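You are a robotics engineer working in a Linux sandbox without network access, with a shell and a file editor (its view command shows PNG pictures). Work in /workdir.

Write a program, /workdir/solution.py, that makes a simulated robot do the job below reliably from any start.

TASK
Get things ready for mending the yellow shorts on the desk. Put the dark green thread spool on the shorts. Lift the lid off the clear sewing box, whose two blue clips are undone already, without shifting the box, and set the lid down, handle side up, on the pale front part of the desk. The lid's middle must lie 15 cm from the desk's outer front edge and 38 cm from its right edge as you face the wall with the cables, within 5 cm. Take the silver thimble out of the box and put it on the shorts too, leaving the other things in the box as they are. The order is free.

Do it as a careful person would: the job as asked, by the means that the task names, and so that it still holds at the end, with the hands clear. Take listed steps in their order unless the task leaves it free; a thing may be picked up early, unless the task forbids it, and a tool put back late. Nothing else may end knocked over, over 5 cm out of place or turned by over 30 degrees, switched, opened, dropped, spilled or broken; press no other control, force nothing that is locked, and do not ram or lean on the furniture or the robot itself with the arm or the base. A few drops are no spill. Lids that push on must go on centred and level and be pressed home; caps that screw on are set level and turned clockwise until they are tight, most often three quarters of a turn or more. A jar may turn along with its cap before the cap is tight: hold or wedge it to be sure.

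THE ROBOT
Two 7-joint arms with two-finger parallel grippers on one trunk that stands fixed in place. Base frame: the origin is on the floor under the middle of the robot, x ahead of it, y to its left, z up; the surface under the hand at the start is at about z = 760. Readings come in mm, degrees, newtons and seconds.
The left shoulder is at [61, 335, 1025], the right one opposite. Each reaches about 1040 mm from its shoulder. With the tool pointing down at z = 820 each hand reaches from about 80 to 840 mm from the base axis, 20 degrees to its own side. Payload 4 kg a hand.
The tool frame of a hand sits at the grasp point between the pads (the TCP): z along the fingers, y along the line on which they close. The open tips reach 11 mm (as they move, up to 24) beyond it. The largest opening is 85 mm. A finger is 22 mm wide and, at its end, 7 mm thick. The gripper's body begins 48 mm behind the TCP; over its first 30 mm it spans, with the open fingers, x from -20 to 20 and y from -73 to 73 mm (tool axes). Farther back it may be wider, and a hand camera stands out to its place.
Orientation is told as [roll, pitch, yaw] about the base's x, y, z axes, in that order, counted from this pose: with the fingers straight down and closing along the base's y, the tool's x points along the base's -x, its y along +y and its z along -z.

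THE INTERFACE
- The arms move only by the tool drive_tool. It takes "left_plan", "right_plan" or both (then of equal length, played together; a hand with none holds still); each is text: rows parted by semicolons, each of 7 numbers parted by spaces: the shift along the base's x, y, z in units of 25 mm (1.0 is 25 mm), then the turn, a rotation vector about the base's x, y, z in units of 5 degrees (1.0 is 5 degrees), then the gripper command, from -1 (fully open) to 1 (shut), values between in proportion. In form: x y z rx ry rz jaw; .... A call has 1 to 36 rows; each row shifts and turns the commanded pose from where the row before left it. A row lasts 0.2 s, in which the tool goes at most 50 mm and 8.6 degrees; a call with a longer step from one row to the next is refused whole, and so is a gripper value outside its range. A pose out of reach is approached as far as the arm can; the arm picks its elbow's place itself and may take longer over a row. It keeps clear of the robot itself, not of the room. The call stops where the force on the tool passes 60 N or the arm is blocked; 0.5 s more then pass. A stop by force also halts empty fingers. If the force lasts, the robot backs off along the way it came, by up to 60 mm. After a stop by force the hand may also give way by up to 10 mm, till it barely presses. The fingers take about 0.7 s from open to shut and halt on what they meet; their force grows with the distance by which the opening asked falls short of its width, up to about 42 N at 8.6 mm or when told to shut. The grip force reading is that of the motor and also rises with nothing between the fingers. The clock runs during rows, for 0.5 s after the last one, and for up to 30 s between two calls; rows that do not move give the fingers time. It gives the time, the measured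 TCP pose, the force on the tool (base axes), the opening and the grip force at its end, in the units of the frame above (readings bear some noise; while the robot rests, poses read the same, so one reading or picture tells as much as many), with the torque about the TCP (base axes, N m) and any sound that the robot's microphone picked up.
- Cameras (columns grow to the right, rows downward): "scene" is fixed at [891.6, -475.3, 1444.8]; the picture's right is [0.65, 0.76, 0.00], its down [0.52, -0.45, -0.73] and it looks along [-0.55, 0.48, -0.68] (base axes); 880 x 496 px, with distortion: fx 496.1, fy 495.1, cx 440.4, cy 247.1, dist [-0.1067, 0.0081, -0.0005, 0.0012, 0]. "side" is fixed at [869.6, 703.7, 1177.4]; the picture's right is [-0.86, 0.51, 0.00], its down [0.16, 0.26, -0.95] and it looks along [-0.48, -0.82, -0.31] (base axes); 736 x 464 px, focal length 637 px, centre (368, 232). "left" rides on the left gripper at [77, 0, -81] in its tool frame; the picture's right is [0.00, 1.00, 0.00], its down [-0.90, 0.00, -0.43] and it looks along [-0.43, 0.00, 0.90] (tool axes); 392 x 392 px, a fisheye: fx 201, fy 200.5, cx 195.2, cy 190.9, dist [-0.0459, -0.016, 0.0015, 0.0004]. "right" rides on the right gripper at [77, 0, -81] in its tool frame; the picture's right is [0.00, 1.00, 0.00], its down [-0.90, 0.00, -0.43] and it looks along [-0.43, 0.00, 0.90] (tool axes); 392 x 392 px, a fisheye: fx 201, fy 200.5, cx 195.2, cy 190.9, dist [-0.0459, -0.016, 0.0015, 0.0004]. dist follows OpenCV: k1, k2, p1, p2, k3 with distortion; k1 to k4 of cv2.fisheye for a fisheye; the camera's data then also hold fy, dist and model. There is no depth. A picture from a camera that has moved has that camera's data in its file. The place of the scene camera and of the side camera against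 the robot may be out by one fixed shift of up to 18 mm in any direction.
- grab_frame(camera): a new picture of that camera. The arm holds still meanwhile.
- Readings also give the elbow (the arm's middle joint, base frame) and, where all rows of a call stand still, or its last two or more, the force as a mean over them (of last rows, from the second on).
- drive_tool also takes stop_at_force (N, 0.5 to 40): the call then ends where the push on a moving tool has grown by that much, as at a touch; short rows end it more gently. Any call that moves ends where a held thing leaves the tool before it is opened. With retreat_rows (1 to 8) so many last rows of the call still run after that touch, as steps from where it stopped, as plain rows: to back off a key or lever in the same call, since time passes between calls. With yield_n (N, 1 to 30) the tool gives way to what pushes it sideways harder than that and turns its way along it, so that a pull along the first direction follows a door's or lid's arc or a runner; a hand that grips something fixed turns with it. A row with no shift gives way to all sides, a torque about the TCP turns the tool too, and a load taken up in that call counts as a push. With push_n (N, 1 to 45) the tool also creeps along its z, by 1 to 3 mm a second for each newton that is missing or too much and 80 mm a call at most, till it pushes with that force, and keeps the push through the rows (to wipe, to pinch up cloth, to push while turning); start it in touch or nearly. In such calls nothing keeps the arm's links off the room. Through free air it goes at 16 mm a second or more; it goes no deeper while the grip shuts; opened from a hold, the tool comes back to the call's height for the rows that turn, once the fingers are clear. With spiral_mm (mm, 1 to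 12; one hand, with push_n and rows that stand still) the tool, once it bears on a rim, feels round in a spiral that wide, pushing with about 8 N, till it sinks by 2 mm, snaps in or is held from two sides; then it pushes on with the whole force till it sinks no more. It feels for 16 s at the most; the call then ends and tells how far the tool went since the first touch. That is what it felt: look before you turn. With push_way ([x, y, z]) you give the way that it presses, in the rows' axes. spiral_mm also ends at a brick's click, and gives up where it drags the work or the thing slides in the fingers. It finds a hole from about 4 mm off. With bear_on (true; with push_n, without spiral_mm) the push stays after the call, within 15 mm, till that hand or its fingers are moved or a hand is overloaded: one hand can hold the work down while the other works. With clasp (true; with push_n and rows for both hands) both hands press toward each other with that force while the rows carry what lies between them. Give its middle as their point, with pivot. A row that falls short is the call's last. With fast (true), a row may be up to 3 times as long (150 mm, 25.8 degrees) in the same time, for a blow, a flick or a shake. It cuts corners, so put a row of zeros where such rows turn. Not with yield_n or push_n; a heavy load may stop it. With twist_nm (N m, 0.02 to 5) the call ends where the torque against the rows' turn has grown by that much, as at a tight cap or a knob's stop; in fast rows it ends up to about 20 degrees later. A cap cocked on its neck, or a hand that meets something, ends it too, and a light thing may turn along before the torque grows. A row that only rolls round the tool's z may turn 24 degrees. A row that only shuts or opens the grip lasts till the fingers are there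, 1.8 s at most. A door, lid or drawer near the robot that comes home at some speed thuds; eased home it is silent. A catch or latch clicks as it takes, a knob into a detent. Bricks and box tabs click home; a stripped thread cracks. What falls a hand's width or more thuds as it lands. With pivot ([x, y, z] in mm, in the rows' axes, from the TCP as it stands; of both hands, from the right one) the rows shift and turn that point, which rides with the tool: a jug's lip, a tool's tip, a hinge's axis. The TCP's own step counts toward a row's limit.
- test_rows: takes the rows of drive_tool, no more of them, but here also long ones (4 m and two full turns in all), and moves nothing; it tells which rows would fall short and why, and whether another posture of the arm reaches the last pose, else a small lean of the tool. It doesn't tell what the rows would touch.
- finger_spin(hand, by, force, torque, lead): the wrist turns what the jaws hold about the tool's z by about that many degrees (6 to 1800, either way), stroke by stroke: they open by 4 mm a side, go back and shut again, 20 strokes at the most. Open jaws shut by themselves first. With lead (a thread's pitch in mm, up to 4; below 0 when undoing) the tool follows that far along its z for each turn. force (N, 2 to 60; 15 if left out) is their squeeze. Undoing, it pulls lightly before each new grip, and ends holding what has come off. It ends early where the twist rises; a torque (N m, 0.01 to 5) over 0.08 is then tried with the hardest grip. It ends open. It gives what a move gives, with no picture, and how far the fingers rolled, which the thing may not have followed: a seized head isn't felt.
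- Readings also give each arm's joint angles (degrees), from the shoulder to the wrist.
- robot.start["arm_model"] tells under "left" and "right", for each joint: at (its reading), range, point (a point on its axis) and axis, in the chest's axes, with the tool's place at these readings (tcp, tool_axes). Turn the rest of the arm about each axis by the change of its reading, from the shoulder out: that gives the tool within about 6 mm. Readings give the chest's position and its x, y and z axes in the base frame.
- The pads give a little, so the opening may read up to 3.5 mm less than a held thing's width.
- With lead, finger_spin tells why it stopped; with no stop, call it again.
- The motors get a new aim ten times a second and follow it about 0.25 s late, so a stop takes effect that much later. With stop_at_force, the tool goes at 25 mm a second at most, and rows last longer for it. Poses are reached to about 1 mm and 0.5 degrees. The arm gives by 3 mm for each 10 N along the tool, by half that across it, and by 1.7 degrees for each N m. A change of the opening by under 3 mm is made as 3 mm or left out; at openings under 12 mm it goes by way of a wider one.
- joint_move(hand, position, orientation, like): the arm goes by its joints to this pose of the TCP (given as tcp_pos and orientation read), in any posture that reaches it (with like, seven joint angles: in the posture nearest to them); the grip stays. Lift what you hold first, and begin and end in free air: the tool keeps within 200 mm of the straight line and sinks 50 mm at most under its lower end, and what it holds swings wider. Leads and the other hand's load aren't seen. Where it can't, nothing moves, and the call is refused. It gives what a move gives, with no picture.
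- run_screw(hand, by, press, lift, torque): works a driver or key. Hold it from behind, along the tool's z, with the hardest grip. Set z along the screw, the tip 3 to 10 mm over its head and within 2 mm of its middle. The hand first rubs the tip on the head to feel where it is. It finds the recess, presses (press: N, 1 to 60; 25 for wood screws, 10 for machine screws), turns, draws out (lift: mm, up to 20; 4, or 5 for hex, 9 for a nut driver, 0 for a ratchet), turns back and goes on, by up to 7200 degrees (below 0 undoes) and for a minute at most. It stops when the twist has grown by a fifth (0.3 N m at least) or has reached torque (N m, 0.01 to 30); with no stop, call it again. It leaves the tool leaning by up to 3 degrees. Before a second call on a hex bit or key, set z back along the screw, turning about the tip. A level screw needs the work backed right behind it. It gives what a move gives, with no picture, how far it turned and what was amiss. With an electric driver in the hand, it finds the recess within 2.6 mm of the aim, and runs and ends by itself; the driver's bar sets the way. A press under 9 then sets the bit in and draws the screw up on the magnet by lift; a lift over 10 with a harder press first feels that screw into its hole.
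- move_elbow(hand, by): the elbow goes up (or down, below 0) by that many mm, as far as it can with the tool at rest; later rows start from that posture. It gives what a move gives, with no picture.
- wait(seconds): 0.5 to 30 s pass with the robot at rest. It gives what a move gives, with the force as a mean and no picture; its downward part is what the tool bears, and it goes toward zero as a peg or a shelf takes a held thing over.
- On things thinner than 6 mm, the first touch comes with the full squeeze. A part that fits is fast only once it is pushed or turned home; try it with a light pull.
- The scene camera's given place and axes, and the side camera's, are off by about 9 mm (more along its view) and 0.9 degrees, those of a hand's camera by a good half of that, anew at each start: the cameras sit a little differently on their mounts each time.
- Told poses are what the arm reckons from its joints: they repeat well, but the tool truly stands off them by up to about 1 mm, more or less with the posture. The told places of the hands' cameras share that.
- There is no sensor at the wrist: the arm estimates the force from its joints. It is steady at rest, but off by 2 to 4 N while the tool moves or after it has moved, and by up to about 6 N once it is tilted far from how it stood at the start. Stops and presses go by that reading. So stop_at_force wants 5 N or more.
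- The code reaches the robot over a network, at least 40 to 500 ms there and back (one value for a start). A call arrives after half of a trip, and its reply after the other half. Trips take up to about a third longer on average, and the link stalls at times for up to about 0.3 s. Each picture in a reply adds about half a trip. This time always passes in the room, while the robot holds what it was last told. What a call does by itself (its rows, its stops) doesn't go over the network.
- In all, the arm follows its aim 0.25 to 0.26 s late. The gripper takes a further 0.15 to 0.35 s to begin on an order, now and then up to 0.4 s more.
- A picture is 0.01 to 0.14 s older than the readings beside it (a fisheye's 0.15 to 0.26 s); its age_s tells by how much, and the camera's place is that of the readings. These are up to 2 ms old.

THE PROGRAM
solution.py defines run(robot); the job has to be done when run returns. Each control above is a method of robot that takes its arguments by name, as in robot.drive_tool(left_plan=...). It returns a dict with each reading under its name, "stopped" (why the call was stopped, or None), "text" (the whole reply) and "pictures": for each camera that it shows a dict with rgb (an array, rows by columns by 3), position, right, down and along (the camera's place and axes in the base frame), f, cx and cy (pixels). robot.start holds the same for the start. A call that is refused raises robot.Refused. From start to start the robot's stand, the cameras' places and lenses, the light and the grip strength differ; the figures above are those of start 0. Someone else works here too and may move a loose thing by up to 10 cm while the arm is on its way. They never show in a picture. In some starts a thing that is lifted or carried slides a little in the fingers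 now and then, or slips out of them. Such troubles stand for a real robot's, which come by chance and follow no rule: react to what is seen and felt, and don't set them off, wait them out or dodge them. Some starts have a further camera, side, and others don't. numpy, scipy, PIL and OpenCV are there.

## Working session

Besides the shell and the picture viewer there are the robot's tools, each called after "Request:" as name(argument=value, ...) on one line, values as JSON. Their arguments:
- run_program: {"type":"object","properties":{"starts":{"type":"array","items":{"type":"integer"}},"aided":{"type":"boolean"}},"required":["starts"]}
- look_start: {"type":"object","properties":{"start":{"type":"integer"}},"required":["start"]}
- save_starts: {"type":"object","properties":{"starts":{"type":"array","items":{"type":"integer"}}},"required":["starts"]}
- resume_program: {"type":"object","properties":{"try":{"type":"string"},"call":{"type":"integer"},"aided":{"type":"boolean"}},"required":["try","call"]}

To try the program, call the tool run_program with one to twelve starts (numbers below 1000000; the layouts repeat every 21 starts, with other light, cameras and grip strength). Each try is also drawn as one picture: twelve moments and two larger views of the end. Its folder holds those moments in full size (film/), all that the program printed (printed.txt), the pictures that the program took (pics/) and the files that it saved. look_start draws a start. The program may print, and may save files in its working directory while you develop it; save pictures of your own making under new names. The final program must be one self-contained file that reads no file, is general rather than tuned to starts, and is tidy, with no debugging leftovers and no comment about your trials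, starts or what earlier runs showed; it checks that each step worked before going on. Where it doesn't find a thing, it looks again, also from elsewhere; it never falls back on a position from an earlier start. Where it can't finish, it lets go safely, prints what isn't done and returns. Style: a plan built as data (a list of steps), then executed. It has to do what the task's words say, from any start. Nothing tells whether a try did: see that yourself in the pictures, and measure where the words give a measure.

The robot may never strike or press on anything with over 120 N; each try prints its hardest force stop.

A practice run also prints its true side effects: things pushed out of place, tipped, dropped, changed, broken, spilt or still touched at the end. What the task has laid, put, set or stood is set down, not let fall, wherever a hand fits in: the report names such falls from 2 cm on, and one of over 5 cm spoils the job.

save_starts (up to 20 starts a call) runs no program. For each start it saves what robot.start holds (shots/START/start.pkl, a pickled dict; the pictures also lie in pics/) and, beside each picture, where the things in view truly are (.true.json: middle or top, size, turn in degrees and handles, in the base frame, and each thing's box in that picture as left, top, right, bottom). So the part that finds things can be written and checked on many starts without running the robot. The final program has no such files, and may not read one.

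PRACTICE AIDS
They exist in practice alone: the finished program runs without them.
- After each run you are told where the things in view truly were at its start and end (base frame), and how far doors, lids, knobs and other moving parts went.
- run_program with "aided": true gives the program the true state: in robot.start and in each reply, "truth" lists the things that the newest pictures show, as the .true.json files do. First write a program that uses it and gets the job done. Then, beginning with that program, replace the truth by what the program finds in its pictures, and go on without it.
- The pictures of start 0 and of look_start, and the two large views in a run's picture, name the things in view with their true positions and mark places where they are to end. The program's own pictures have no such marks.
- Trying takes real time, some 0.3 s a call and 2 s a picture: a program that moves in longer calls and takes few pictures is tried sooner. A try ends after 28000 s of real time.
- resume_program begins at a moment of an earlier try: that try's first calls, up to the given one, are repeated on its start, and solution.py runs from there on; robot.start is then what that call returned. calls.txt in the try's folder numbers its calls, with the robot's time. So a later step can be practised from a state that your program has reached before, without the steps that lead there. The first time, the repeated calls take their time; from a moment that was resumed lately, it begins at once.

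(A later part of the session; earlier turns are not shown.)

```bash
cd /workdir && ls -la . src runs && cat src/a_head.py
```

```text
.:
total 92
drwxr-xr-x  8 agent agent 4096 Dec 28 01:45 .
drwxr-xr-x 22 root  root  4096 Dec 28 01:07 ..
-rw-r--r--  1 agent agent  367 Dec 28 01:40 an1.py
-rw-r--r--  1 agent agent 1503 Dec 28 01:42 an2.py
-rw-r--r--  1 agent agent 4342 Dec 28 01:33 body.py
-rw-r--r--  1 agent agent 1259 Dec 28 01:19 fit1.py
-rw-r--r--  1 agent agent 2621 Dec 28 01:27 fit2.py
-rw-r--r--  1 agent agent 2651 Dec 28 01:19 geo.py
-rw-r--r--  1 agent agent 1816 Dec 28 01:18 lib0.py
-rw-r--r--  1 agent agent 4250 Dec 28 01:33 lib1.py
drwxr-xr-x  2 agent agent 4096 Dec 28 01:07 pics
drwxr-xr-x 15 agent agent 4096 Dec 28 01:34 runs
drwxr-xr-x 42 agent agent 4096 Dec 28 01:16 shots
-rw-r--r--  1 agent agent 8592 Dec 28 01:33 solution.py
drwxr-xr-x  2 agent agent 4096 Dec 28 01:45 src
drwxr-xr-x  3 agent agent 4096 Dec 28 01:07 start0
-rw-r--r--  1 agent agent  933 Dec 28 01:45 t1.py
-rw-r--r--  1 agent agent  835 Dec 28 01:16 tab.py
drwxr-xr-x  2 agent agent 4096 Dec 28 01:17 v

runs:
total 60
drwxr-xr-x 15 agent agent 4096 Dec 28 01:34 .
drwxr-xr-x  8 agent agent 4096 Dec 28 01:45 ..
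drwxr-xr-x  4 agent agent 4096 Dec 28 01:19 003_start0
drwxr-xr-x  4 agent agent 4096 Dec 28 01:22 004_start0
drwxr-xr-x  4 agent agent 4096 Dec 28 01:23 005_start0
drwxr-xr-x  4 agent agent 4096 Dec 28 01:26 006_start0
drwxr-xr-x  4 agent agent 4096 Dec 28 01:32 007_start1
drwxr-xr-x  4 agent agent 4096 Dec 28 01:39 008_start2
drwxr-xr-x  4 agent agent 4096 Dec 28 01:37 008_start3
drwxr-xr-x  4 agent agent 4096 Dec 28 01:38 008_start4
drwxr-xr-x  4 agent agent 4096 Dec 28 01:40 008_start5
drwxr-xr-x  4 agent agent 4096 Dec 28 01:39 008_start6
drwxr-xr-x  4 agent agent 4096 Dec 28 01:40 008_start7
drwxr-xr-x  4 agent agent 4096 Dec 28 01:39 008_start8
drwxr-xr-x  4 agent agent 4096 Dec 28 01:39 008_start9

src:
total 32
drwxr-xr-x 2 agent agent  4096 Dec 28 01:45 .
drwxr-xr-x 8 agent agent  4096 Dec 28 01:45 ..
-rw-r--r-- 1 agent agent  4873 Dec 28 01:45 a_head.py
-rw-r--r-- 1 agent agent 15274 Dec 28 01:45 b_see.py
"""Gets things ready for mending: the spool and the thimble go onto the shorts, the lid onto the desk.

Lengths are in mm and angles in degrees, in the robot's base frame. A hand's attitude is given as
(yaw, lean, roll); at a yaw of 180 its camera is on the side away from the robot, and a lean tips the
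fingers toward the camera's side. PLAN, at the end of the file, lists the steps.
"""
import itertools
from collections import namedtuple

import cv2
import numpy as np
from scipy.ndimage import map_coordinates
from scipy.optimize import least_squares
from scipy.spatial.transform import Rotation

UP = np.array([0.0, 0.0, 1.0])
DESK = 760.0

# Where the lid's middle is to lie.
LID_FROM_FRONT, LID_FROM_RIGHT, LID_TOLERANCE = 150.0, 380.0, 50.0

# Sizes of the things.
SPOOL_LENGTH, SPOOL_RADIUS = 58.0, 12.5
THIMBLE_RADIUS, THIMBLE_TOP_RADIUS, THIMBLE_HEIGHT = 9.2, 6.0, 22.0
BOX_FLOOR, BOX_HEIGHT = 4.0, 85.0
BOX_INSIDE = np.array([76.0, 111.0])     # half sizes at the floor; the walls flare by 4 mm
RIM_HEIGHT = 83.0                        # of the rim's centre line
LID_HALF = np.array([87.0, 122.0])
LID_SEAT, LID_FACE = 77.0, 12.3          # its lower edge when on the box; its top face over that edge
HANDLE_OVER_FACE, HANDLE_REACH = 3.7, 41.5
CLOTH = 3.0                              # thickness of the shorts where they lie flat

# The hands.
FULL_OPENING = 85.0
CAMERA_ON_TOOL = np.array([77.0, 0.0, -81.0])
TOOL_DOWN = np.diag([-1.0, 1.0, -1.0])


class Trouble(Exception):
    """A step did not work out; it may be tried again."""


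def turned(heading):
    return Rotation.from_euler("z", heading, degrees=True).as_matrix()


def attitude(yaw, lean=0.0, roll=0.0):
    """The tool's axes as columns."""
    return Rotation.from_euler("xyz", [roll, lean, yaw], degrees=True).as_matrix() @ TOOL_DOWN


def wrapped(angle, period=360.0):
    return (angle + period / 2) % period - period / 2


def at_height(point, z):
    return np.array([point[0], point[1], z], float)


def apart(a, b):
    """Distance seen from above."""
    return float(np.hypot(a[0] - b[0], a[1] - b[1]))


def placed(points, pose):
    """Points of a thing in the base frame; a pose is (x, y, z, heading, tilt about y, tilt about x)."""
    return points @ Rotation.from_euler("ZYX", pose[3:], degrees=True).as_matrix().T + pose[:3]


# ---------------------------------------------------------------------------------------- shapes

def handle_line():
    """Centre line of the lid's handle, from the middle of its hinge; it bulges toward +y."""
    angle = np.linspace(0.08, np.pi - 0.08, 44)
    cos, sin = np.cos(angle), np.sin(angle)
    scale = (np.abs(cos) ** 2.55 + sin ** 2.55) ** (-1 / 2.55)
    return np.stack([45 * scale * cos, 42 * scale * sin, 0 * angle], axis=1)


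def rim_line(half=(82.4, 116.8), radius=22.0):
    """Centre line of the box's rim, a rounded rectangle."""
    corners = []
    for k, signs in enumerate([(1, 1), (-1, 1), (-1, -1), (1, -1)]):
        angle = np.linspace(0, np.pi / 2, 5) + k * np.pi / 2
        corners.append(np.multiply(signs, np.subtract(half, radius))
                       + radius * np.stack([np.cos(angle), np.sin(angle)], axis=1))
    line = np.vstack([part for k in range(4) for part in
                      (corners[k], np.linspace(corners[k][-1], corners[(k + 1) % 4][0], 20)[1:-1])])
    return np.c_[line, np.zeros(len(line))]


Outline = namedtuple("Outline", "line feature contrast")
HANDLE = Outline(handle_line(), "cyan", 14.0)
RIM = Outline(rim_line(), "grey", 8.0)


def tip_reach(opening):
    """How far the finger tips stand beyond the TCP; the fingers swing on 57 mm links."""
    return 24.3 - 57.15 + np.sqrt(57.15 ** 2 - (opening / 2 - 5) ** 2)


def hand_parts(opening):
    """Points on the hand in tool axes, part by part: two fingers, two linkages, the palm, the rest."""
    tip, inner, knuckle = tip_reach(opening), opening / 2, 63 + 0.12 * opening
    finger = [(11, inner, tip), (11, inner + 7, tip), (11, inner + 7, tip - 6), (11, inner + 13, tip - 7),
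              (11, inner + 13, tip - 22), (14, inner + 13, tip - 38), (11, inner, tip - 38)]
    linkage = [*np.linspace((14, inner + 31, tip - 43), (14, knuckle, -70), 9), (14, knuckle, -82),
               (20, inner, tip - 38), (20, 8, -85)]
    parts = [np.array([(x * across, y * side, z) for x, y, z in part for across in (-1, 0, 1)])
             for part in (finger, linkage) for side in (-1, 1)]
    palm = [(x, y * side, z) for x in (-20, 20) for side in (-1, 1) for y, z in ((20, -48), (42, -85))]
    housings = [(x, y, z) for y in (-17, 0, 17)
                for x, z in ((-53, -82), (-53, -122), (-31, -82), (66, -95), (89, -83), (99, -105))]
    wrist = [(40 * np.cos(a), 40 * np.sin(a), z) for a in np.arange(12) * np.pi / 6 for z in (-100, -150)]
    return parts + [np.array(palm, float), np.array(housings + wrist, float)]
```

```bash
cd /workdir && cat src/b_see.py
```

```text
# ---------------------------------------------------------------------------------------- seeing

class Patch:
    """A rectangle of square cells seen from above; rows run along its x, columns along its y."""

    def __init__(self, centre, half, cell, heading=0.0):
        self.cell = cell
        self.x, self.y = (np.arange(-round(h / cell), round(h / cell) + 1) * cell for h in half)
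        local = np.stack(np.meshgrid(self.x, self.y, indexing="ij"), axis=-1)
        self.xy = local @ turned(heading)[:2, :2].T + np.asarray(centre[:2], float)

    def points(self, z):
        return np.dstack([self.xy, np.full(self.xy.shape[:2], z)])

    def disc(self, radius):
        size = 2 * round(radius / self.cell) + 1
        return cv2.getStructuringElement(cv2.MORPH_ELLIPSE, (size, size))

    def peak(self, score):
        index = np.unravel_index(np.argmax(score), score.shape)
        return self.xy[index], float(score[index])


class View:
    """A picture that can be read at points in the room. What the own hand hides reads as NaN."""

    def __init__(self, picture, hand=None):
        self.picture = picture
        self.mount = hand.mount if hand else np.zeros(6)
        rgb = cv2.GaussianBlur(picture["rgb"].astype(np.float32), (0, 0), 0.7)
        if hand:
            rgb[self._hidden_by(hand)] = np.nan
        red, green, blue = np.moveaxis(rgb + 6, -1, 0)
        self.features = {"green": np.log(green / red), "blue": np.log(blue / green), "dusk": -np.log(blue),
                         "grey": (red + green + blue) / 3, "cyan": (green + blue) / 2 - red}

    def _hidden_by(self, hand):
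        rows, columns = self.picture["rgb"].shape[:2]
        hidden = np.ones((rows, columns), np.uint8)
        middle = (round(self.picture["cx"]), round(self.picture["cy"]))
        cv2.circle(hidden, middle, round(1.03 * self.picture["f"]), 0, -1)
        for part in hand_parts(hand.width)[:-1]:
            pixels = self.project(part @ hand.axes.T + hand.at)
            cv2.fillConvexPoly(hidden, cv2.convexHull(np.round(pixels).astype(np.int32)), 1)
        margin = 11 if self.mount.any() else 27
        return cv2.dilate(hidden, cv2.getStructuringElement(cv2.MORPH_ELLIPSE, (margin, margin))) > 0

    def frame(self, mount=None):
        """The camera's place and axes (as rows), corrected for how it sits on its mount."""
        mount = self.mount if mount is None else mount
        axes = np.array([self.picture[name] for name in ("right", "down", "along")], float)
        return (self.picture["position"] + mount[:3] @ axes,
                Rotation.from_rotvec(mount[3:], degrees=True).as_matrix().T @ axes)

    def project(self, points, mount=None):
        place, axes = self.frame(mount)
        x, y, z = np.moveaxis((points - place) @ axes.T, -1, 0)
        lens, k = self.picture, self.picture.get("dist", np.zeros(5))
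        if lens.get("model") == "fisheye":
            radius = np.hypot(x, y) + 1e-9
            angle = np.minimum(np.arctan2(radius, z), np.pi / 2)
            scale = angle * np.polyval([*k[3::-1], 1], angle ** 2) / radius
            u, v = x * scale, y * scale
        else:
            depth = np.where(z > 0.7 * np.hypot(x, y), z, np.nan)
            x, y = x / depth, y / depth
            r2 = x * x + y * y
            scale = np.polyval([k[4], k[1], k[0], 1], r2)
            u = x * scale + 2 * k[2] * x * y + k[3] * (r2 + 2 * x * x)
            v = y * scale + 2 * k[3] * x * y + k[2] * (r2 + 2 * y * y)
        return np.stack([lens["cx"] + lens["f"] * u, lens["cy"] + lens.get("fy", lens["f"]) * v], axis=-1)

    def read_pixels(self, feature, pixels):
        pixels = np.nan_to_num(pixels, nan=-9.0)
        return map_coordinates(self.features[feature], [pixels[..., 1], pixels[..., 0]], order=1, cval=np.nan)

    def read(self, points, *features):
        pixels = self.project(points)
        values = [self.read_pixels(feature, pixels) for feature in features]
        return values if len(values) > 1 else values[0]


def mean_seen(values, axis, least=1):
    """Mean of what is not NaN; NaN where fewer than `least` values were seen."""
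    count = np.isfinite(values).sum(axis)
    return np.where(count >= least, np.nansum(values, axis) / np.maximum(count, 1), np.nan)


def is_wood(green, blue):
    return (green < -0.2) & (blue < -0.55)


def is_yellow(green, blue):
    return (green > -0.225) & (green < 0.12) & (blue < -0.45)


Desk = namedtuple("Desk", "corner heading")     # the front right corner; the heading points at the wall


def find_seam(view):
    """A point on the line where the pale part of the desk meets the brown part, and the desk's heading."""
    patch = Patch((550, -150), (450, 700), 3)
    green, blue = view.read(patch.points(DESK), "green", "blue")
    points = patch.xy[1:-1][is_wood(green, blue)[2:] & (blue > -0.3)[:-2]]
    best = np.zeros(len(points), bool)
    for heading in np.arange(-25, 25.1, 0.5):
        offsets = points @ turned(heading)[:2, 0]
        counts, edges = np.histogram(offsets, np.arange(-400, 1400, 4))
        on_line = np.abs(offsets - edges[np.argmax(counts)] - 2) < 5
        best = on_line if on_line.sum() > best.sum() else best
    if best.sum() < 80:
        return None
    slope = np.polyfit(points[best, 1], points[best, 0], 1)[0]
    return points[best].mean(0), -np.degrees(np.arctan(slope))


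def find_desk(view):
    """The right edge is where the brown wood ends, the front edge the first long edge before the seam."""
    seam = find_seam(view)
    if seam is None:
        return None
    origin, heading = seam
    patch = Patch(origin, (450, 900), 3, heading)
    green, blue, grey = view.read(patch.points(DESK), "green", "blue", "grey")
    wood = np.where(np.isnan(green), np.nan, is_wood(green, blue))
    share = mean_seen(wood[(patch.x > 12) & (patch.x < 300)], 0, least=25)
    windows = np.lib.stride_tricks.sliding_window_view(share, 28)
    drop = np.nan_to_num(mean_seen(windows[:, 22:], 1, 6) - mean_seen(windows[:, :22], 1, 8))
    if drop.max() < 0.65:
        return None
    right = patch.y[np.argmax(drop) + 22] - patch.cell / 2

    columns = (patch.y > right + 40) & (patch.y < right + 560)
    colour = np.stack([green, blue, np.log(grey)], axis=-1)[:, columns]
    change = np.linalg.norm(colour[3:] - colour[:-3], axis=-1)
    x = patch.x[:-3] + 1.5 * patch.cell
    seen = [row[np.isfinite(row)] for row in change]
    strength = np.array([np.percentile(row, 35) if len(row) > 50 else np.nan for row in seen])
    for i in np.flatnonzero(x < -60)[:3:-1]:
        if strength[i] > 0.09:
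            front = x[i - 3 + np.nanargmax(strength[i - 3:i + 1])]
            return Desk(origin + turned(heading)[:2, :2] @ (front, right), heading)
    return None


Shorts = namedtuple("Shorts", "patch cloth covered shade")


def find_shorts(view):
    """The largest yellow area: its bare cloth, and the same with whatever lies on it."""
    patch = Patch(view.frame()[0], (450, 550), 2)
    green, blue, grey = view.read(patch.points(DESK + CLOTH), "green", "blue", "grey")
    yellow = cv2.medianBlur(is_yellow(green, blue).astype(np.uint8), 5)
    yellow = cv2.morphologyEx(yellow, cv2.MORPH_CLOSE, patch.disc(5))
    outlines = cv2.findContours(yellow, cv2.RETR_EXTERNAL, cv2.CHAIN_APPROX_NONE)[0]
    outline = max(outlines, key=cv2.contourArea, default=None)
    if outline is None or cv2.contourArea(outline) * patch.cell ** 2 < 20000:
        return None
    covered = cv2.drawContours(np.zeros_like(yellow), [outline], -1, 1, -1)
    return Shorts(patch, covered & yellow, covered, np.nan_to_num(np.log(grey), nan=np.nanmean(np.log(grey))))


def depth_inside(patch, mask):
    return cv2.distanceTransform(mask, cv2.DIST_L2, 5) * patch.cell


def lies_on(shorts, point, margin):
    index = np.argmin(np.linalg.norm(shorts.patch.xy - point[:2], axis=-1))
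    return depth_inside(shorts.patch, shorts.covered).flat[index] >= margin


def free_spot(shorts, radius, avoid=()):
    """A place near the middle of the shorts with bare, unfolded cloth all round it."""
    patch = shorts.patch
    shade = cv2.GaussianBlur(shorts.shade.astype(np.float32), (0, 0), 2.5 / patch.cell)
    creases = np.hypot(*np.gradient(shade, patch.cell))
    disc = patch.disc(radius).astype(np.float32)
    folded = np.sqrt(cv2.filter2D(creases ** 2, -1, disc / disc.sum()).clip(0))
    middle = patch.xy[shorts.covered > 0].mean(0)
    room = depth_inside(patch, shorts.cloth)
    score = np.minimum(room, radius + 20) - 2500 * folded - 0.15 * np.linalg.norm(patch.xy - middle, axis=-1)
    for point in avoid:
        score -= 2 * np.maximum(0, 85 - np.linalg.norm(patch.xy - point[:2], axis=-1))
    spot, best = patch.peak(np.where(room > radius, score, -np.inf))
    return spot if np.isfinite(best) else None


Spool = namedtuple("Spool", "centre heading")   # its axis is the y axis turned by the heading


def find_spool(view, near, reach):
    """The dark green patch that has the size of the lying spool."""
    patch = Patch(near, (reach, reach), 1.0 if reach < 200 else 2.0)
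    green, blue, grey = view.read(patch.points(DESK + SPOOL_RADIUS), "green", "blue", "grey")
    thread = (green > 0.16) & (green - blue > 0.22) & (blue > -0.4) & (grey < 75)
    thread = cv2.medianBlur(thread.astype(np.uint8), 5)
    thread = cv2.morphologyEx(thread, cv2.MORPH_CLOSE, patch.disc(4))
    count, labels, stats, _ = cv2.connectedComponentsWithStats(thread)
    found = []
    for label in range(1, count):
        if not 450 < stats[label, cv2.CC_STAT_AREA] * patch.cell ** 2 < 3200:
            continue
        inside = labels == label
        variances, axes = np.linalg.eigh(np.cov(patch.xy[inside].T))
        width, length = np.sqrt(12 * variances)
        if 38 < length < 78 and 12 < width < 0.85 * length and np.median(green[inside]) > 0.28:
            heading = wrapped(np.degrees(np.arctan2(-axes[0, 1], axes[1, 1])), 180)
            centre = at_height(patch.xy[inside].mean(0), DESK + SPOOL_RADIUS)
            found.append((np.median((green - blue)[inside]), Spool(centre, heading)))
    return max(found, key=lambda item: item[0])[1] if found else None


def find_handle(view, near, reach, z):
    """Rough pose of the thin blue bow, taken to lie level at height z, and how well it matches."""
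    patch = Patch(near, (reach, reach), 2.5)
    green = view.read(patch.points(z), "green")
    ridge = cv2.morphologyEx(np.nan_to_num(green, nan=1.0).clip(0.08, 1).astype(np.float32),
                             cv2.MORPH_TOPHAT, patch.disc(9))
    ridge = cv2.GaussianBlur(np.minimum(ridge, 0.2) / 0.2, (0, 0), 0.8)
    best = (0.0, None)
    for heading in np.arange(-180, 180, 6.0):
        cells = np.round(HANDLE.line @ turned(heading).T / patch.cell).astype(int) + 22
        template = np.zeros((45, 45), np.float32)
        np.add.at(template, (cells[:, 0], cells[:, 1]), 1 / len(cells))
        centre, match = patch.peak(cv2.filter2D(ridge, -1, template, borderType=cv2.BORDER_CONSTANT))
        if match > best[0]:
            best = (match, np.array([*centre, z, heading, 0, 0]))
    return best


def trace(view, outline, pose, mount, span):
    """Across each point of the expected line: the pixel where the real line runs, and that direction."""
    pixels = view.project(placed(outline.line, pose), mount)
    across = np.gradient(pixels, axis=0)[:, ::-1] * (-1, 1)
    across /= np.linalg.norm(across, axis=1, keepdims=True) + 1e-9
    steps = np.arange(-span, span + 0.1, 0.5)
    profile = view.read_pixels(outline.feature, pixels[:, None] + steps[:, None] * across[:, None])
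    seen = np.isfinite(profile).all(1)
    profile = np.nan_to_num(profile)
    ground, crest = np.maximum(profile[:, :3].mean(1), profile[:, -3:].mean(1)), profile.max(1)
    weight = np.maximum(profile - (ground + crest)[:, None] / 2, 0) + 1e-9
    offset = weight @ steps / weight.sum(1)
    return pixels + offset[:, None] * across, across, seen & (crest - ground > outline.contrast)


Fit = namedtuple("Fit", "poses mount matched")
LEVEL = (True, True, False, True, False, False)


def fit_outlines(views, things, spans, free=LEVEL, mount=None):
    """Fits (outline, pose) pairs to the views. Given a first guess of the camera's mount, fits that too.

    `matched` is, for each thing and view, the share of its line that was found where the fit puts it.
    """
    outlines, poses = [thing[0] for thing in things], np.array([thing[1] for thing in things], float)
    free = np.tile(free, (len(things), 1))
    count = free.sum()
    pairs = list(itertools.product(range(len(things)), views))

    def unpack(values):
        guess = poses.copy()
        guess[free] = values[:count]
        return guess, None if mount is None else values[count:]

    def misses(values):
        guess, seat = unpack(values)
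        return [((view.project(placed(outlines[k].line, guess[k]), seat) - pixels) * across).sum(1)[good]
                for (k, view), (pixels, across, good) in zip(pairs, traces)]

    def residuals(values):
        priors = [(values[:count] - poses[free]) / 100]
        if mount is not None:
            priors.append(values[count:] / (8, 8, 8, 1, 1, 1))
        return np.concatenate(misses(values) + priors)

    values = np.r_[poses[free], [] if mount is None else mount]
    for span in spans:
        guess, seat = unpack(values)
        traces = [trace(view, outlines[k], guess[k], seat, span) for k, view in pairs]
        values = least_squares(residuals, values, loss="cauchy", f_scale=span / 8).x
    matched = [(np.abs(miss) < 1.8).sum() / len(outlines[k].line) for (k, _), miss in zip(pairs, misses(values))]
    return Fit(*unpack(values), np.reshape(matched, (len(things), len(views))))


def thimble_scores(views, patch, floor, feature):
    """For each cell: how far a thimble standing there would stand out all round its outline."""
    angles = np.arange(16) * np.pi / 8
    outward = np.stack([np.cos(angles), np.sin(angles)], axis=1)
    middle = floor + THIMBLE_HEIGHT / 2
    scores = []
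    for view in views:
        eye = view.frame()[0]
        foot, top = (eye[:2] + (patch.xy[:, :, None] + radius * outward - eye[:2]) * (eye[2] - middle) / (eye[2] - z)
                     for radius, z in ((THIMBLE_RADIUS, floor + 1), (THIMBLE_TOP_RADIUS, floor + THIMBLE_HEIGHT - 2)))
        edge = np.where((((foot - top) * outward).sum(-1) > 0)[..., None], foot, top)
        inside, outside = (view.read(np.insert(edge + step * outward, 2, middle, axis=-1), feature)
                           for step in (-1.8, 2.2))
        contrast = np.clip((inside - outside) / 0.25, -0.6, 1)
        scores.append(mean_seen(np.minimum(contrast[..., :8], contrast[..., 8:]), -1, least=6))
    return np.nan_to_num(mean_seen(np.array(scores), 0, least=min(2, len(views))), nan=-1.0)


def find_thimble(views, patch, floor, feature, allowed=True):
    """The foot of the thimble, and how well it matches."""
    rough, _ = patch.peak(np.where(allowed, thimble_scores(views, patch, floor, feature), -1))
    fine = Patch(rough, (4, 4), 0.4)
    scores = thimble_scores(views, fine, floor, feature)
    weight = np.maximum(scores - scores.max() + 0.1, 0)
    return at_height((fine.xy * weight[..., None]).sum((0, 1)) / weight.sum(), floor), float(scores.max())
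```

```bash
cd /workdir && cat lib1.py body.py && cat geo.py && cat t1.py
```

```text
import numpy as np, cv2, pickle
from scipy.spatial.transform import Rotation as Rot
UP=np.array([0.,0.,1.]); DOWN=np.diag([-1.,1.,-1.]); DESK=760.
def turn(axis,deg): return Rot.from_rotvec(np.asarray(axis,float)*deg,degrees=True).as_matrix()
def attitude(yaw,lean=0.,roll=0.): return Rot.from_euler('xyz',[roll,lean,yaw],degrees=True).as_matrix()@DOWN
LOG=[]
import builtins
FH=open('log.txt','w')
def print(*a): builtins.print(*a,file=FH,flush=True)
np.set_printoptions(suppress=True)
class Hand:
    def __init__(s,robot,side):
        s.robot=robot; s.side=side; s.read(robot.start); s.sync(); s.jaw=s.width
        s.shoulder=np.array([61.,335. if side=='left' else -335.,1025.])
    def read(s,r):
        s.r=r; s.at=np.array(r[s.side+'_tcp_pos']); s.axes=Rot.from_euler('xyz',r[s.side+'_orientation'],degrees=True).as_matrix()@DOWN
        s.width=r[s.side+'_width']; s.F=np.array(r[s.side+'_wrist_force']); s.J=r[s.side+'_joint angles']
    def sync(s): s.pos=s.at.copy(); s.ang=s.angles()
    def angles(s):
        roll,lean,yaw=s.r[s.side+'_orientation']; ref=getattr(s,'ang',[0.])[0]
        return np.array([ref+(yaw-ref+180)%360-180,lean,roll])
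    def rows(s,way,step,spin=8.):
        rows=[]; p,a=s.pos,s.ang; R=attitude(*a)
        for q,b in way:
            b=np.array(b,float); q=np.asarray(q,float)
            n=int(max(1,np.ceil(np.linalg.norm(q-p)/step),np.ceil(np.abs(b-a).sum()/spin)))
            w=np.ones(n) if n<3 else np.r_[.35,.75,np.ones(n-2),.75,.35]
            p0,a0=p,a
            for u in np.cumsum(w)/w.sum():
                pn=p0+(q-p0)*u; Rn=attitude(*(a0+(b-a0)*u))
                rows.append([*((pn-p)/25),*(Rot.from_matrix(Rn@R.T).as_rotvec(degrees=True)/5),np.clip(1-2*s.jaw/85,-1,1)]); p,R=pn,Rn
            a=b
        return rows
    def text(s,rows): return {s.side+'_plan':'; '.join(' '.join('%.4f'%v for v in x) for x in rows)}
    def drive(s,rows,**k):
        for i in range(0,len(rows),36):
            r=s.robot.drive_tool(**s.text(rows[i:i+36]),**k); s.read(r)
            if r['stopped']: break
        print(s.side[0],'t',r['time'],s.at,np.round(s.angles(),1),'w',s.width,'g',r[s.side+'_grasp_force'],'F',s.F,'J',np.round(s.J).astype(int),(r['stopped'] or '')[:150],[k+str(r[k]) for k in r if 'sound' in k or 'heard' in k])
        return r['stopped']
    def go(s,*way,step=40,width=None,**k):
        if width is not None: s.jaw=width
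        stop=s.drive(s.rows(way,step),**k)
        s.pos,s.ang=np.array(way[-1][0],float),np.array(way[-1][1],float)
        if not stop and np.linalg.norm(s.at-s.pos)>4: print('SHORT',s.r['text'][:300])
        if stop or np.linalg.norm(s.at-s.pos)>4: s.sync()
        return stop
    def shift(s,d,**k): return s.go((s.pos+d,s.ang),**k)
    def grip(s,width,n=1):
        s.jaw=width; return s.drive([[0,0,0,0,0,0,np.clip(1-2*width/85,-1,1)]]*n)
    def test(s,*way):
        t=s.robot.test_rows(**s.text(s.rows(way,200,60)))['text']; print('   test',t); return 'every row is in reach' in t
    def look(s,tag='',cam=None):
        r=s.robot.grab_frame(camera=cam or s.side); LOG.append((tag,cam or s.side,r['pictures'][cam or s.side],r.get('truth'),s.at,s.axes,s.width)); return r
def tip(w): return 24.3-57.15*(1-np.sqrt(1-((w/2-5)/57.15)**2))
def hand_points(w):
    t=tip(w); kn=63+.12*w; P=[]
    prof=[(w/2,t,11),(w/2+7,t,11),(w/2+7,t-6,11),(w/2+13,t-7,11),(w/2+13,t-22,11),(w/2+13,t-38,14)]
    prof+=[((w/2+31)*(1-u)+kn*u,(t-43)*(1-u)-70*u,14) for u in np.linspace(0,1,9)]+[(kn,-82,14),(30,-45,20),(42,-85,20)]
    for y,z,x in prof: P+=[(a*x,b*y,z) for a in(-1,0,1) for b in(-1,1)]
    P+=[(x,y,z) for x,z in((-53,-82),(-53,-122),(-31,-82),(66,-95),(89,-83),(99,-105)) for y in(-17,0,17)]
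    P+=[(40*np.cos(a),40*np.sin(a),z) for a in np.arange(12)*np.pi/6 for z in(-100,-150)]
    return np.array(P)
def wall_gap(P,c,yaw):
    q=(P-[c[0],c[1],DESK])@turn(UP,yaw); h=np.clip(q[:,2]/85,0,1)
    e=np.abs(q[:,:2])-(np.array([76,111])+4*h[:,None]-18)
    d=18-np.linalg.norm(np.maximum(e,0),axis=1)-np.minimum(e.max(1),0)
    over=q[:,2]-85
    return np.where(over>0,np.hypot(np.maximum(d,0),over),d).min()
def thing(r,name):
    for t in r['truth']:
        if t['name']==name and not (name=='thread spool' and t['size'][0]<22): return t
def show(r,*names):
    for n in names:
        t=thing(r,n)
        if t: print('      ',n,t['centre'],t.get('yaw'),t.get('tilt'),t.get('now'),t.get('foot_top_z'))
def grasp_at(c,ang,w,low):
    R=attitude(*ang); P=hand_points(w)@R.T
    d=(c[2]-low-11*abs(R[2,0])-(w/2+7)*abs(R[2,1]))/-R[2,2]
    return np.array(c)-R[:,2]*(tip(w)-d)
def lean_for(H,c,yaw,limit=715):
    for lean in range(0,61,5):
        R=attitude(yaw,lean)
        if np.linalg.norm(c-R[:,2]*322-H.shoulder)<limit: break
    return lean
def run(robot):
    try: job(robot)
    finally: pickle.dump(LOG,open('log.pkl','wb'))
def job(robot):
    L=Hand(robot,'left'); R=Hand(robot,'right')
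    box=np.array(thing(robot.start,'sewing box')['centre']); sh=np.array(thing(robot.start,'pair of shorts')['centre'])
    sp=thing(robot.start,'thread spool'); c=np.array(sp['centre'])
    L.go(([400,380,1080],(60,0,0)))
    R.go(([box[0]-20,box[1]-520,1080],(-90,0,0))); R.look('desk')
    R.go(([box[0]+80,box[1]-250,1060],(-180,30,0))); R.look('wide')
    yaw=-180+sp['yaw']; lean=lean_for(R,c,yaw); ang=(yaw,lean,0)
    z=attitude(*ang)[:,2]
    R.go((c-z*130,ang))
    r=R.look('spool'); show(r,'thread spool','pair of shorts','sewing box'); sp=thing(r,'thread spool'); c=np.array(sp['centre'])
    yaw=-180+sp['yaw']; lean=lean_for(R,c,yaw); ang=(yaw,lean,0); z=attitude(*ang)[:,2]
    R.go((c-z*60+[0,0,10],ang))
    r=R.look('spool'); show(r,'thread spool'); c=np.array(thing(r,'thread spool')['centre']); c[2]=772.5
    g=grasp_at(c,ang,58,762.5)
    R.go((g,ang),step=10,stop_at_force=8); R.look('spool at')
    R.grip(45); show(R.look('spool held'),'thread spool')
    R.shift([0,0,45],step=10); show(R.look('spool held'),'thread spool')
    off=attitude(*ang).T@(c-g)
    t=sh+[-25,-45,0]; ang2=(-180,lean_for(R,t,180),0); t[2]=815
    R.go((t-attitude(*ang2)@off,ang2),step=25); show(R.look('spool held'),'thread spool')
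    R.shift([0,0,-45],step=3,stop_at_force=5); show(R.look('spool down'),'thread spool')
    R.shift([0,0,2]); R.grip(72); R.go((R.pos+[0,0,30],R.ang),(R.pos+[-30,0,130],R.ang),step=20); show(R.look('spool placed'),'thread spool','pair of shorts')
    R.go(([400,-520,1050],(-90,0,0)))
    # lid
    for p,y in (([0,20,170],0),([0,20,140],90),([0,20,140],180),([0,42,130],180)):
        L.go((box+p,(y,0,0))); r=L.look('lid')
    show(r,'sewing box','sewing box lid')
    box=np.array(thing(r,'sewing box lid')['centre']); h=box+[0,42,0]
    L.go(([*h[:2],890],(180,0,0)),width=22); show(L.look('lid'),'sewing box','sewing box lid')
    L.go(([*h[:2],866],(180,0,0)),step=2,stop_at_force=5); L.shift([0,0,1.2]); L.grip(0)
    show(L.look('lid held'),'sewing box','sewing box lid','sewing box handle')
    L.shift([0,0,25],step=5); show(L.look('lid held'),'sewing box','sewing box lid','sewing box handle')
    L.shift([-30,-330,0],step=25); show(L.look('lid held'),'sewing box','sewing box lid','sewing box handle')
    L.go(([*L.pos[:2],812],L.ang),step=15); show(L.look('lid held'),'sewing box lid','sewing box handle')
    L.shift([0,0,-25],step=3,stop_at_force=5); L.grip(22); L.shift([0,0,130]); show(L.look('lid placed'),'sewing box lid','sewing box handle')
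    for p,y in (([0,0,80],180),([0,-20,70],90),([30,0,70],0)):
        L.go((box+p,(y,0,0)),width=85); r=L.look('thimble')
    th=np.array(thing(r,'thimble')['centre']); ang=(153,25,6)
    g=grasp_at(th,ang,19,766.5); print(g,wall_gap(hand_points(31)@attitude(*ang).T+g,box,0))
    L.go((g+[0,0,100],ang),width=31); L.look('thimble')
    L.go((g+[0,0,40],ang),step=15); r=L.look('thimble'); show(r,'thimble','sewing box')
    L.go((g,ang),step=4,stop_at_force=6); show(L.look('thimble at'),'thimble','sewing box')
    L.grip(10); show(L.look('thimble held'),'thimble','sewing box')
    L.shift([0,0,105],step=15); show(L.look('thimble held'),'thimble','sewing box')
    off=attitude(*ang).T@(th-g); t=sh+[-25,45,0]; t[2]=880; a2=(180,25,6); q=t-attitude(*a2)@off
    L.go((q,a2),(q-[0,0,70],a2),step=25); show(L.look('thimble held'),'thimble')
    L.shift([0,0,-45],step=3,stop_at_force=5); show(L.look('thimble down'),'thimble')
    L.shift([0,0,2]); L.grip(30); L.go((L.pos+[0,0,30],L.ang),(L.pos+[-30,0,130],L.ang),step=20); show(L.look('thimble placed'),'thimble','thread spool','sewing box')
    L.go(([450,200,1050],(180,0,0)),width=85); L.look('end'); L.look('end','scene')
import numpy as np, cv2, pickle, json
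def axes(p): return np.array([p['right'],p['down'],p['along']],float)
def project(p,P):
    q=(np.asarray(P,float)-p['position'])@axes(p).T
    x,y,z=q[...,0],q[...,1],q[...,2]
    d=p.get('dist'); fy=p.get('fy',p['f'])
    if p.get('model')=='fisheye':
        r=np.hypot(x,y)+1e-9; t=np.arctan2(r,z); t2=t*t
        td=t*(1+t2*(d[0]+t2*(d[1]+t2*(d[2]+t2*d[3]))))
        a,b=x/r*td,y/r*td; ok=t<1.25
    else:
        ok=z>1; z=np.maximum(z,1); a,b=x/z,y/z
        if d is not None:
            r2=a*a+b*b; ok=ok&(r2<2.0); k=1+r2*(d[0]+r2*(d[1]+r2*d[4]))
            a,b=a*k+2*d[2]*a*b+d[3]*(r2+2*a*a), b*k+d[2]*(r2+2*b*b)+2*d[3]*a*b
    uv=np.stack([p['cx']+p['f']*a,p['cy']+fy*b],-1)
    uv[~ok]=-1000
    return uv
def top(p,x0,x1,y0,y1,z,res):
    X,Y=np.meshgrid(np.arange(x1,x0,-res),np.arange(y1,y0,-res),indexing='ij')
    uv=project(p,np.stack([X,Y,np.full(X.shape,z)],-1)).astype(np.float32)
    return cv2.remap(p['rgb'],uv[...,0],uv[...,1],cv2.INTER_CUBIC)
def load(s): return pickle.load(open(f'shots/{s}/start.pkl','rb'))
def truth(s):
    o={}
    for c in ['scene','left','right','side']:
        try: t=json.load(open(f'shots/{s}/pics/000_{c}.true.json'))['things']
        except: continue
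        for x in t:
            if x['name']=='thread spool' and x['size'][0]<22: continue
            o[x['name']]=x
    return o
def save(n,im,g=1.0): cv2.imwrite(n,np.clip(im[...,::-1]*g,0,255).astype(np.uint8))
from scipy.spatial.transform import Rotation as Rot
def pic(path):
    p=json.load(open(path[:-4]+'.json'))
    for k in ('position','right','down','along','dist'):
        if k in p: p[k]=np.array(p[k],float)
    p['rgb']=cv2.imread(path)[...,::-1].copy(); return p
def corrected(p,m):
    A=axes(p); q=dict(p); q['position']=p['position']+m[:3]@A
    B=Rot.from_rotvec(m[3:],degrees=True).as_matrix().T@A
    q['right'],q['down'],q['along']=B; return q
def rays(p,uv):
    uv=np.asarray(uv,float).reshape(-1,2); d=p.get('dist')
    a=(uv[:,0]-p['cx'])/p['f']; b=(uv[:,1]-p['cy'])/p.get('fy',p['f'])
    if p.get('model')=='fisheye':
        td=np.hypot(a,b)+1e-12; t=td.copy()
        for _ in range(10):
            t2=t*t; t=td/(1+t2*(d[0]+t2*(d[1]+t2*(d[2]+t2*d[3]))))
        q=np.stack([a/td*np.sin(t),b/td*np.sin(t),np.cos(t)],1)
    else:
        if d is not None:
            ab=cv2.undistortPoints(np.stack([a,b],1)[:,None],np.eye(3),np.array(d,float))[:,0]; a,b=ab.T
        q=np.stack([a,b,np.ones_like(a)],1)
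    q=q@axes(p); return q/np.linalg.norm(q,axis=1,keepdims=True)
def onplane(p,uv,z):
    r=rays(p,uv); return p['position']+r*((z-p['position'][2])/r[:,2])[:,None]
import sys,time
from geo import load,truth,save
exec(open('src/a_head.py').read()+open('src/b_see.py').read())
np.set_printoptions(suppress=True,linewidth=200,precision=1)
class H:
    def __init__(s,r,side):
        s.mount=np.zeros(6); s.width=r[side+'_width']; s.at=np.array(r[side+'_tcp_pos']); s.axes=attitude(*r[side+'_orientation'][::-1])
for s in range(int(sys.argv[1]),int(sys.argv[2])):
    st=load(s); T=truth(s); b=np.array(T['sewing box']['centre']); o=f'{s:2d}'
    for cam in ('right','left','scene'):
        v=View(st['pictures'][cam],H(st,cam) if cam!='scene' else None)
        d=find_desk(v); o+=' |'+cam[0]+' desk '+(str((d.corner-b[:2]+[180,710]).round().astype(int)) if d else '-')
        m,p=find_handle(v,(500,100),450,853); o+=' h %.2f %d,%d'%(m,apart(p,b),p[3])
        sp=find_spool(v,(700,0),550); o+=' s '+('%d,%d'%(apart(sp.centre,T['thread spool']['centre']),sp.heading) if sp else '-')
    print(o)
```

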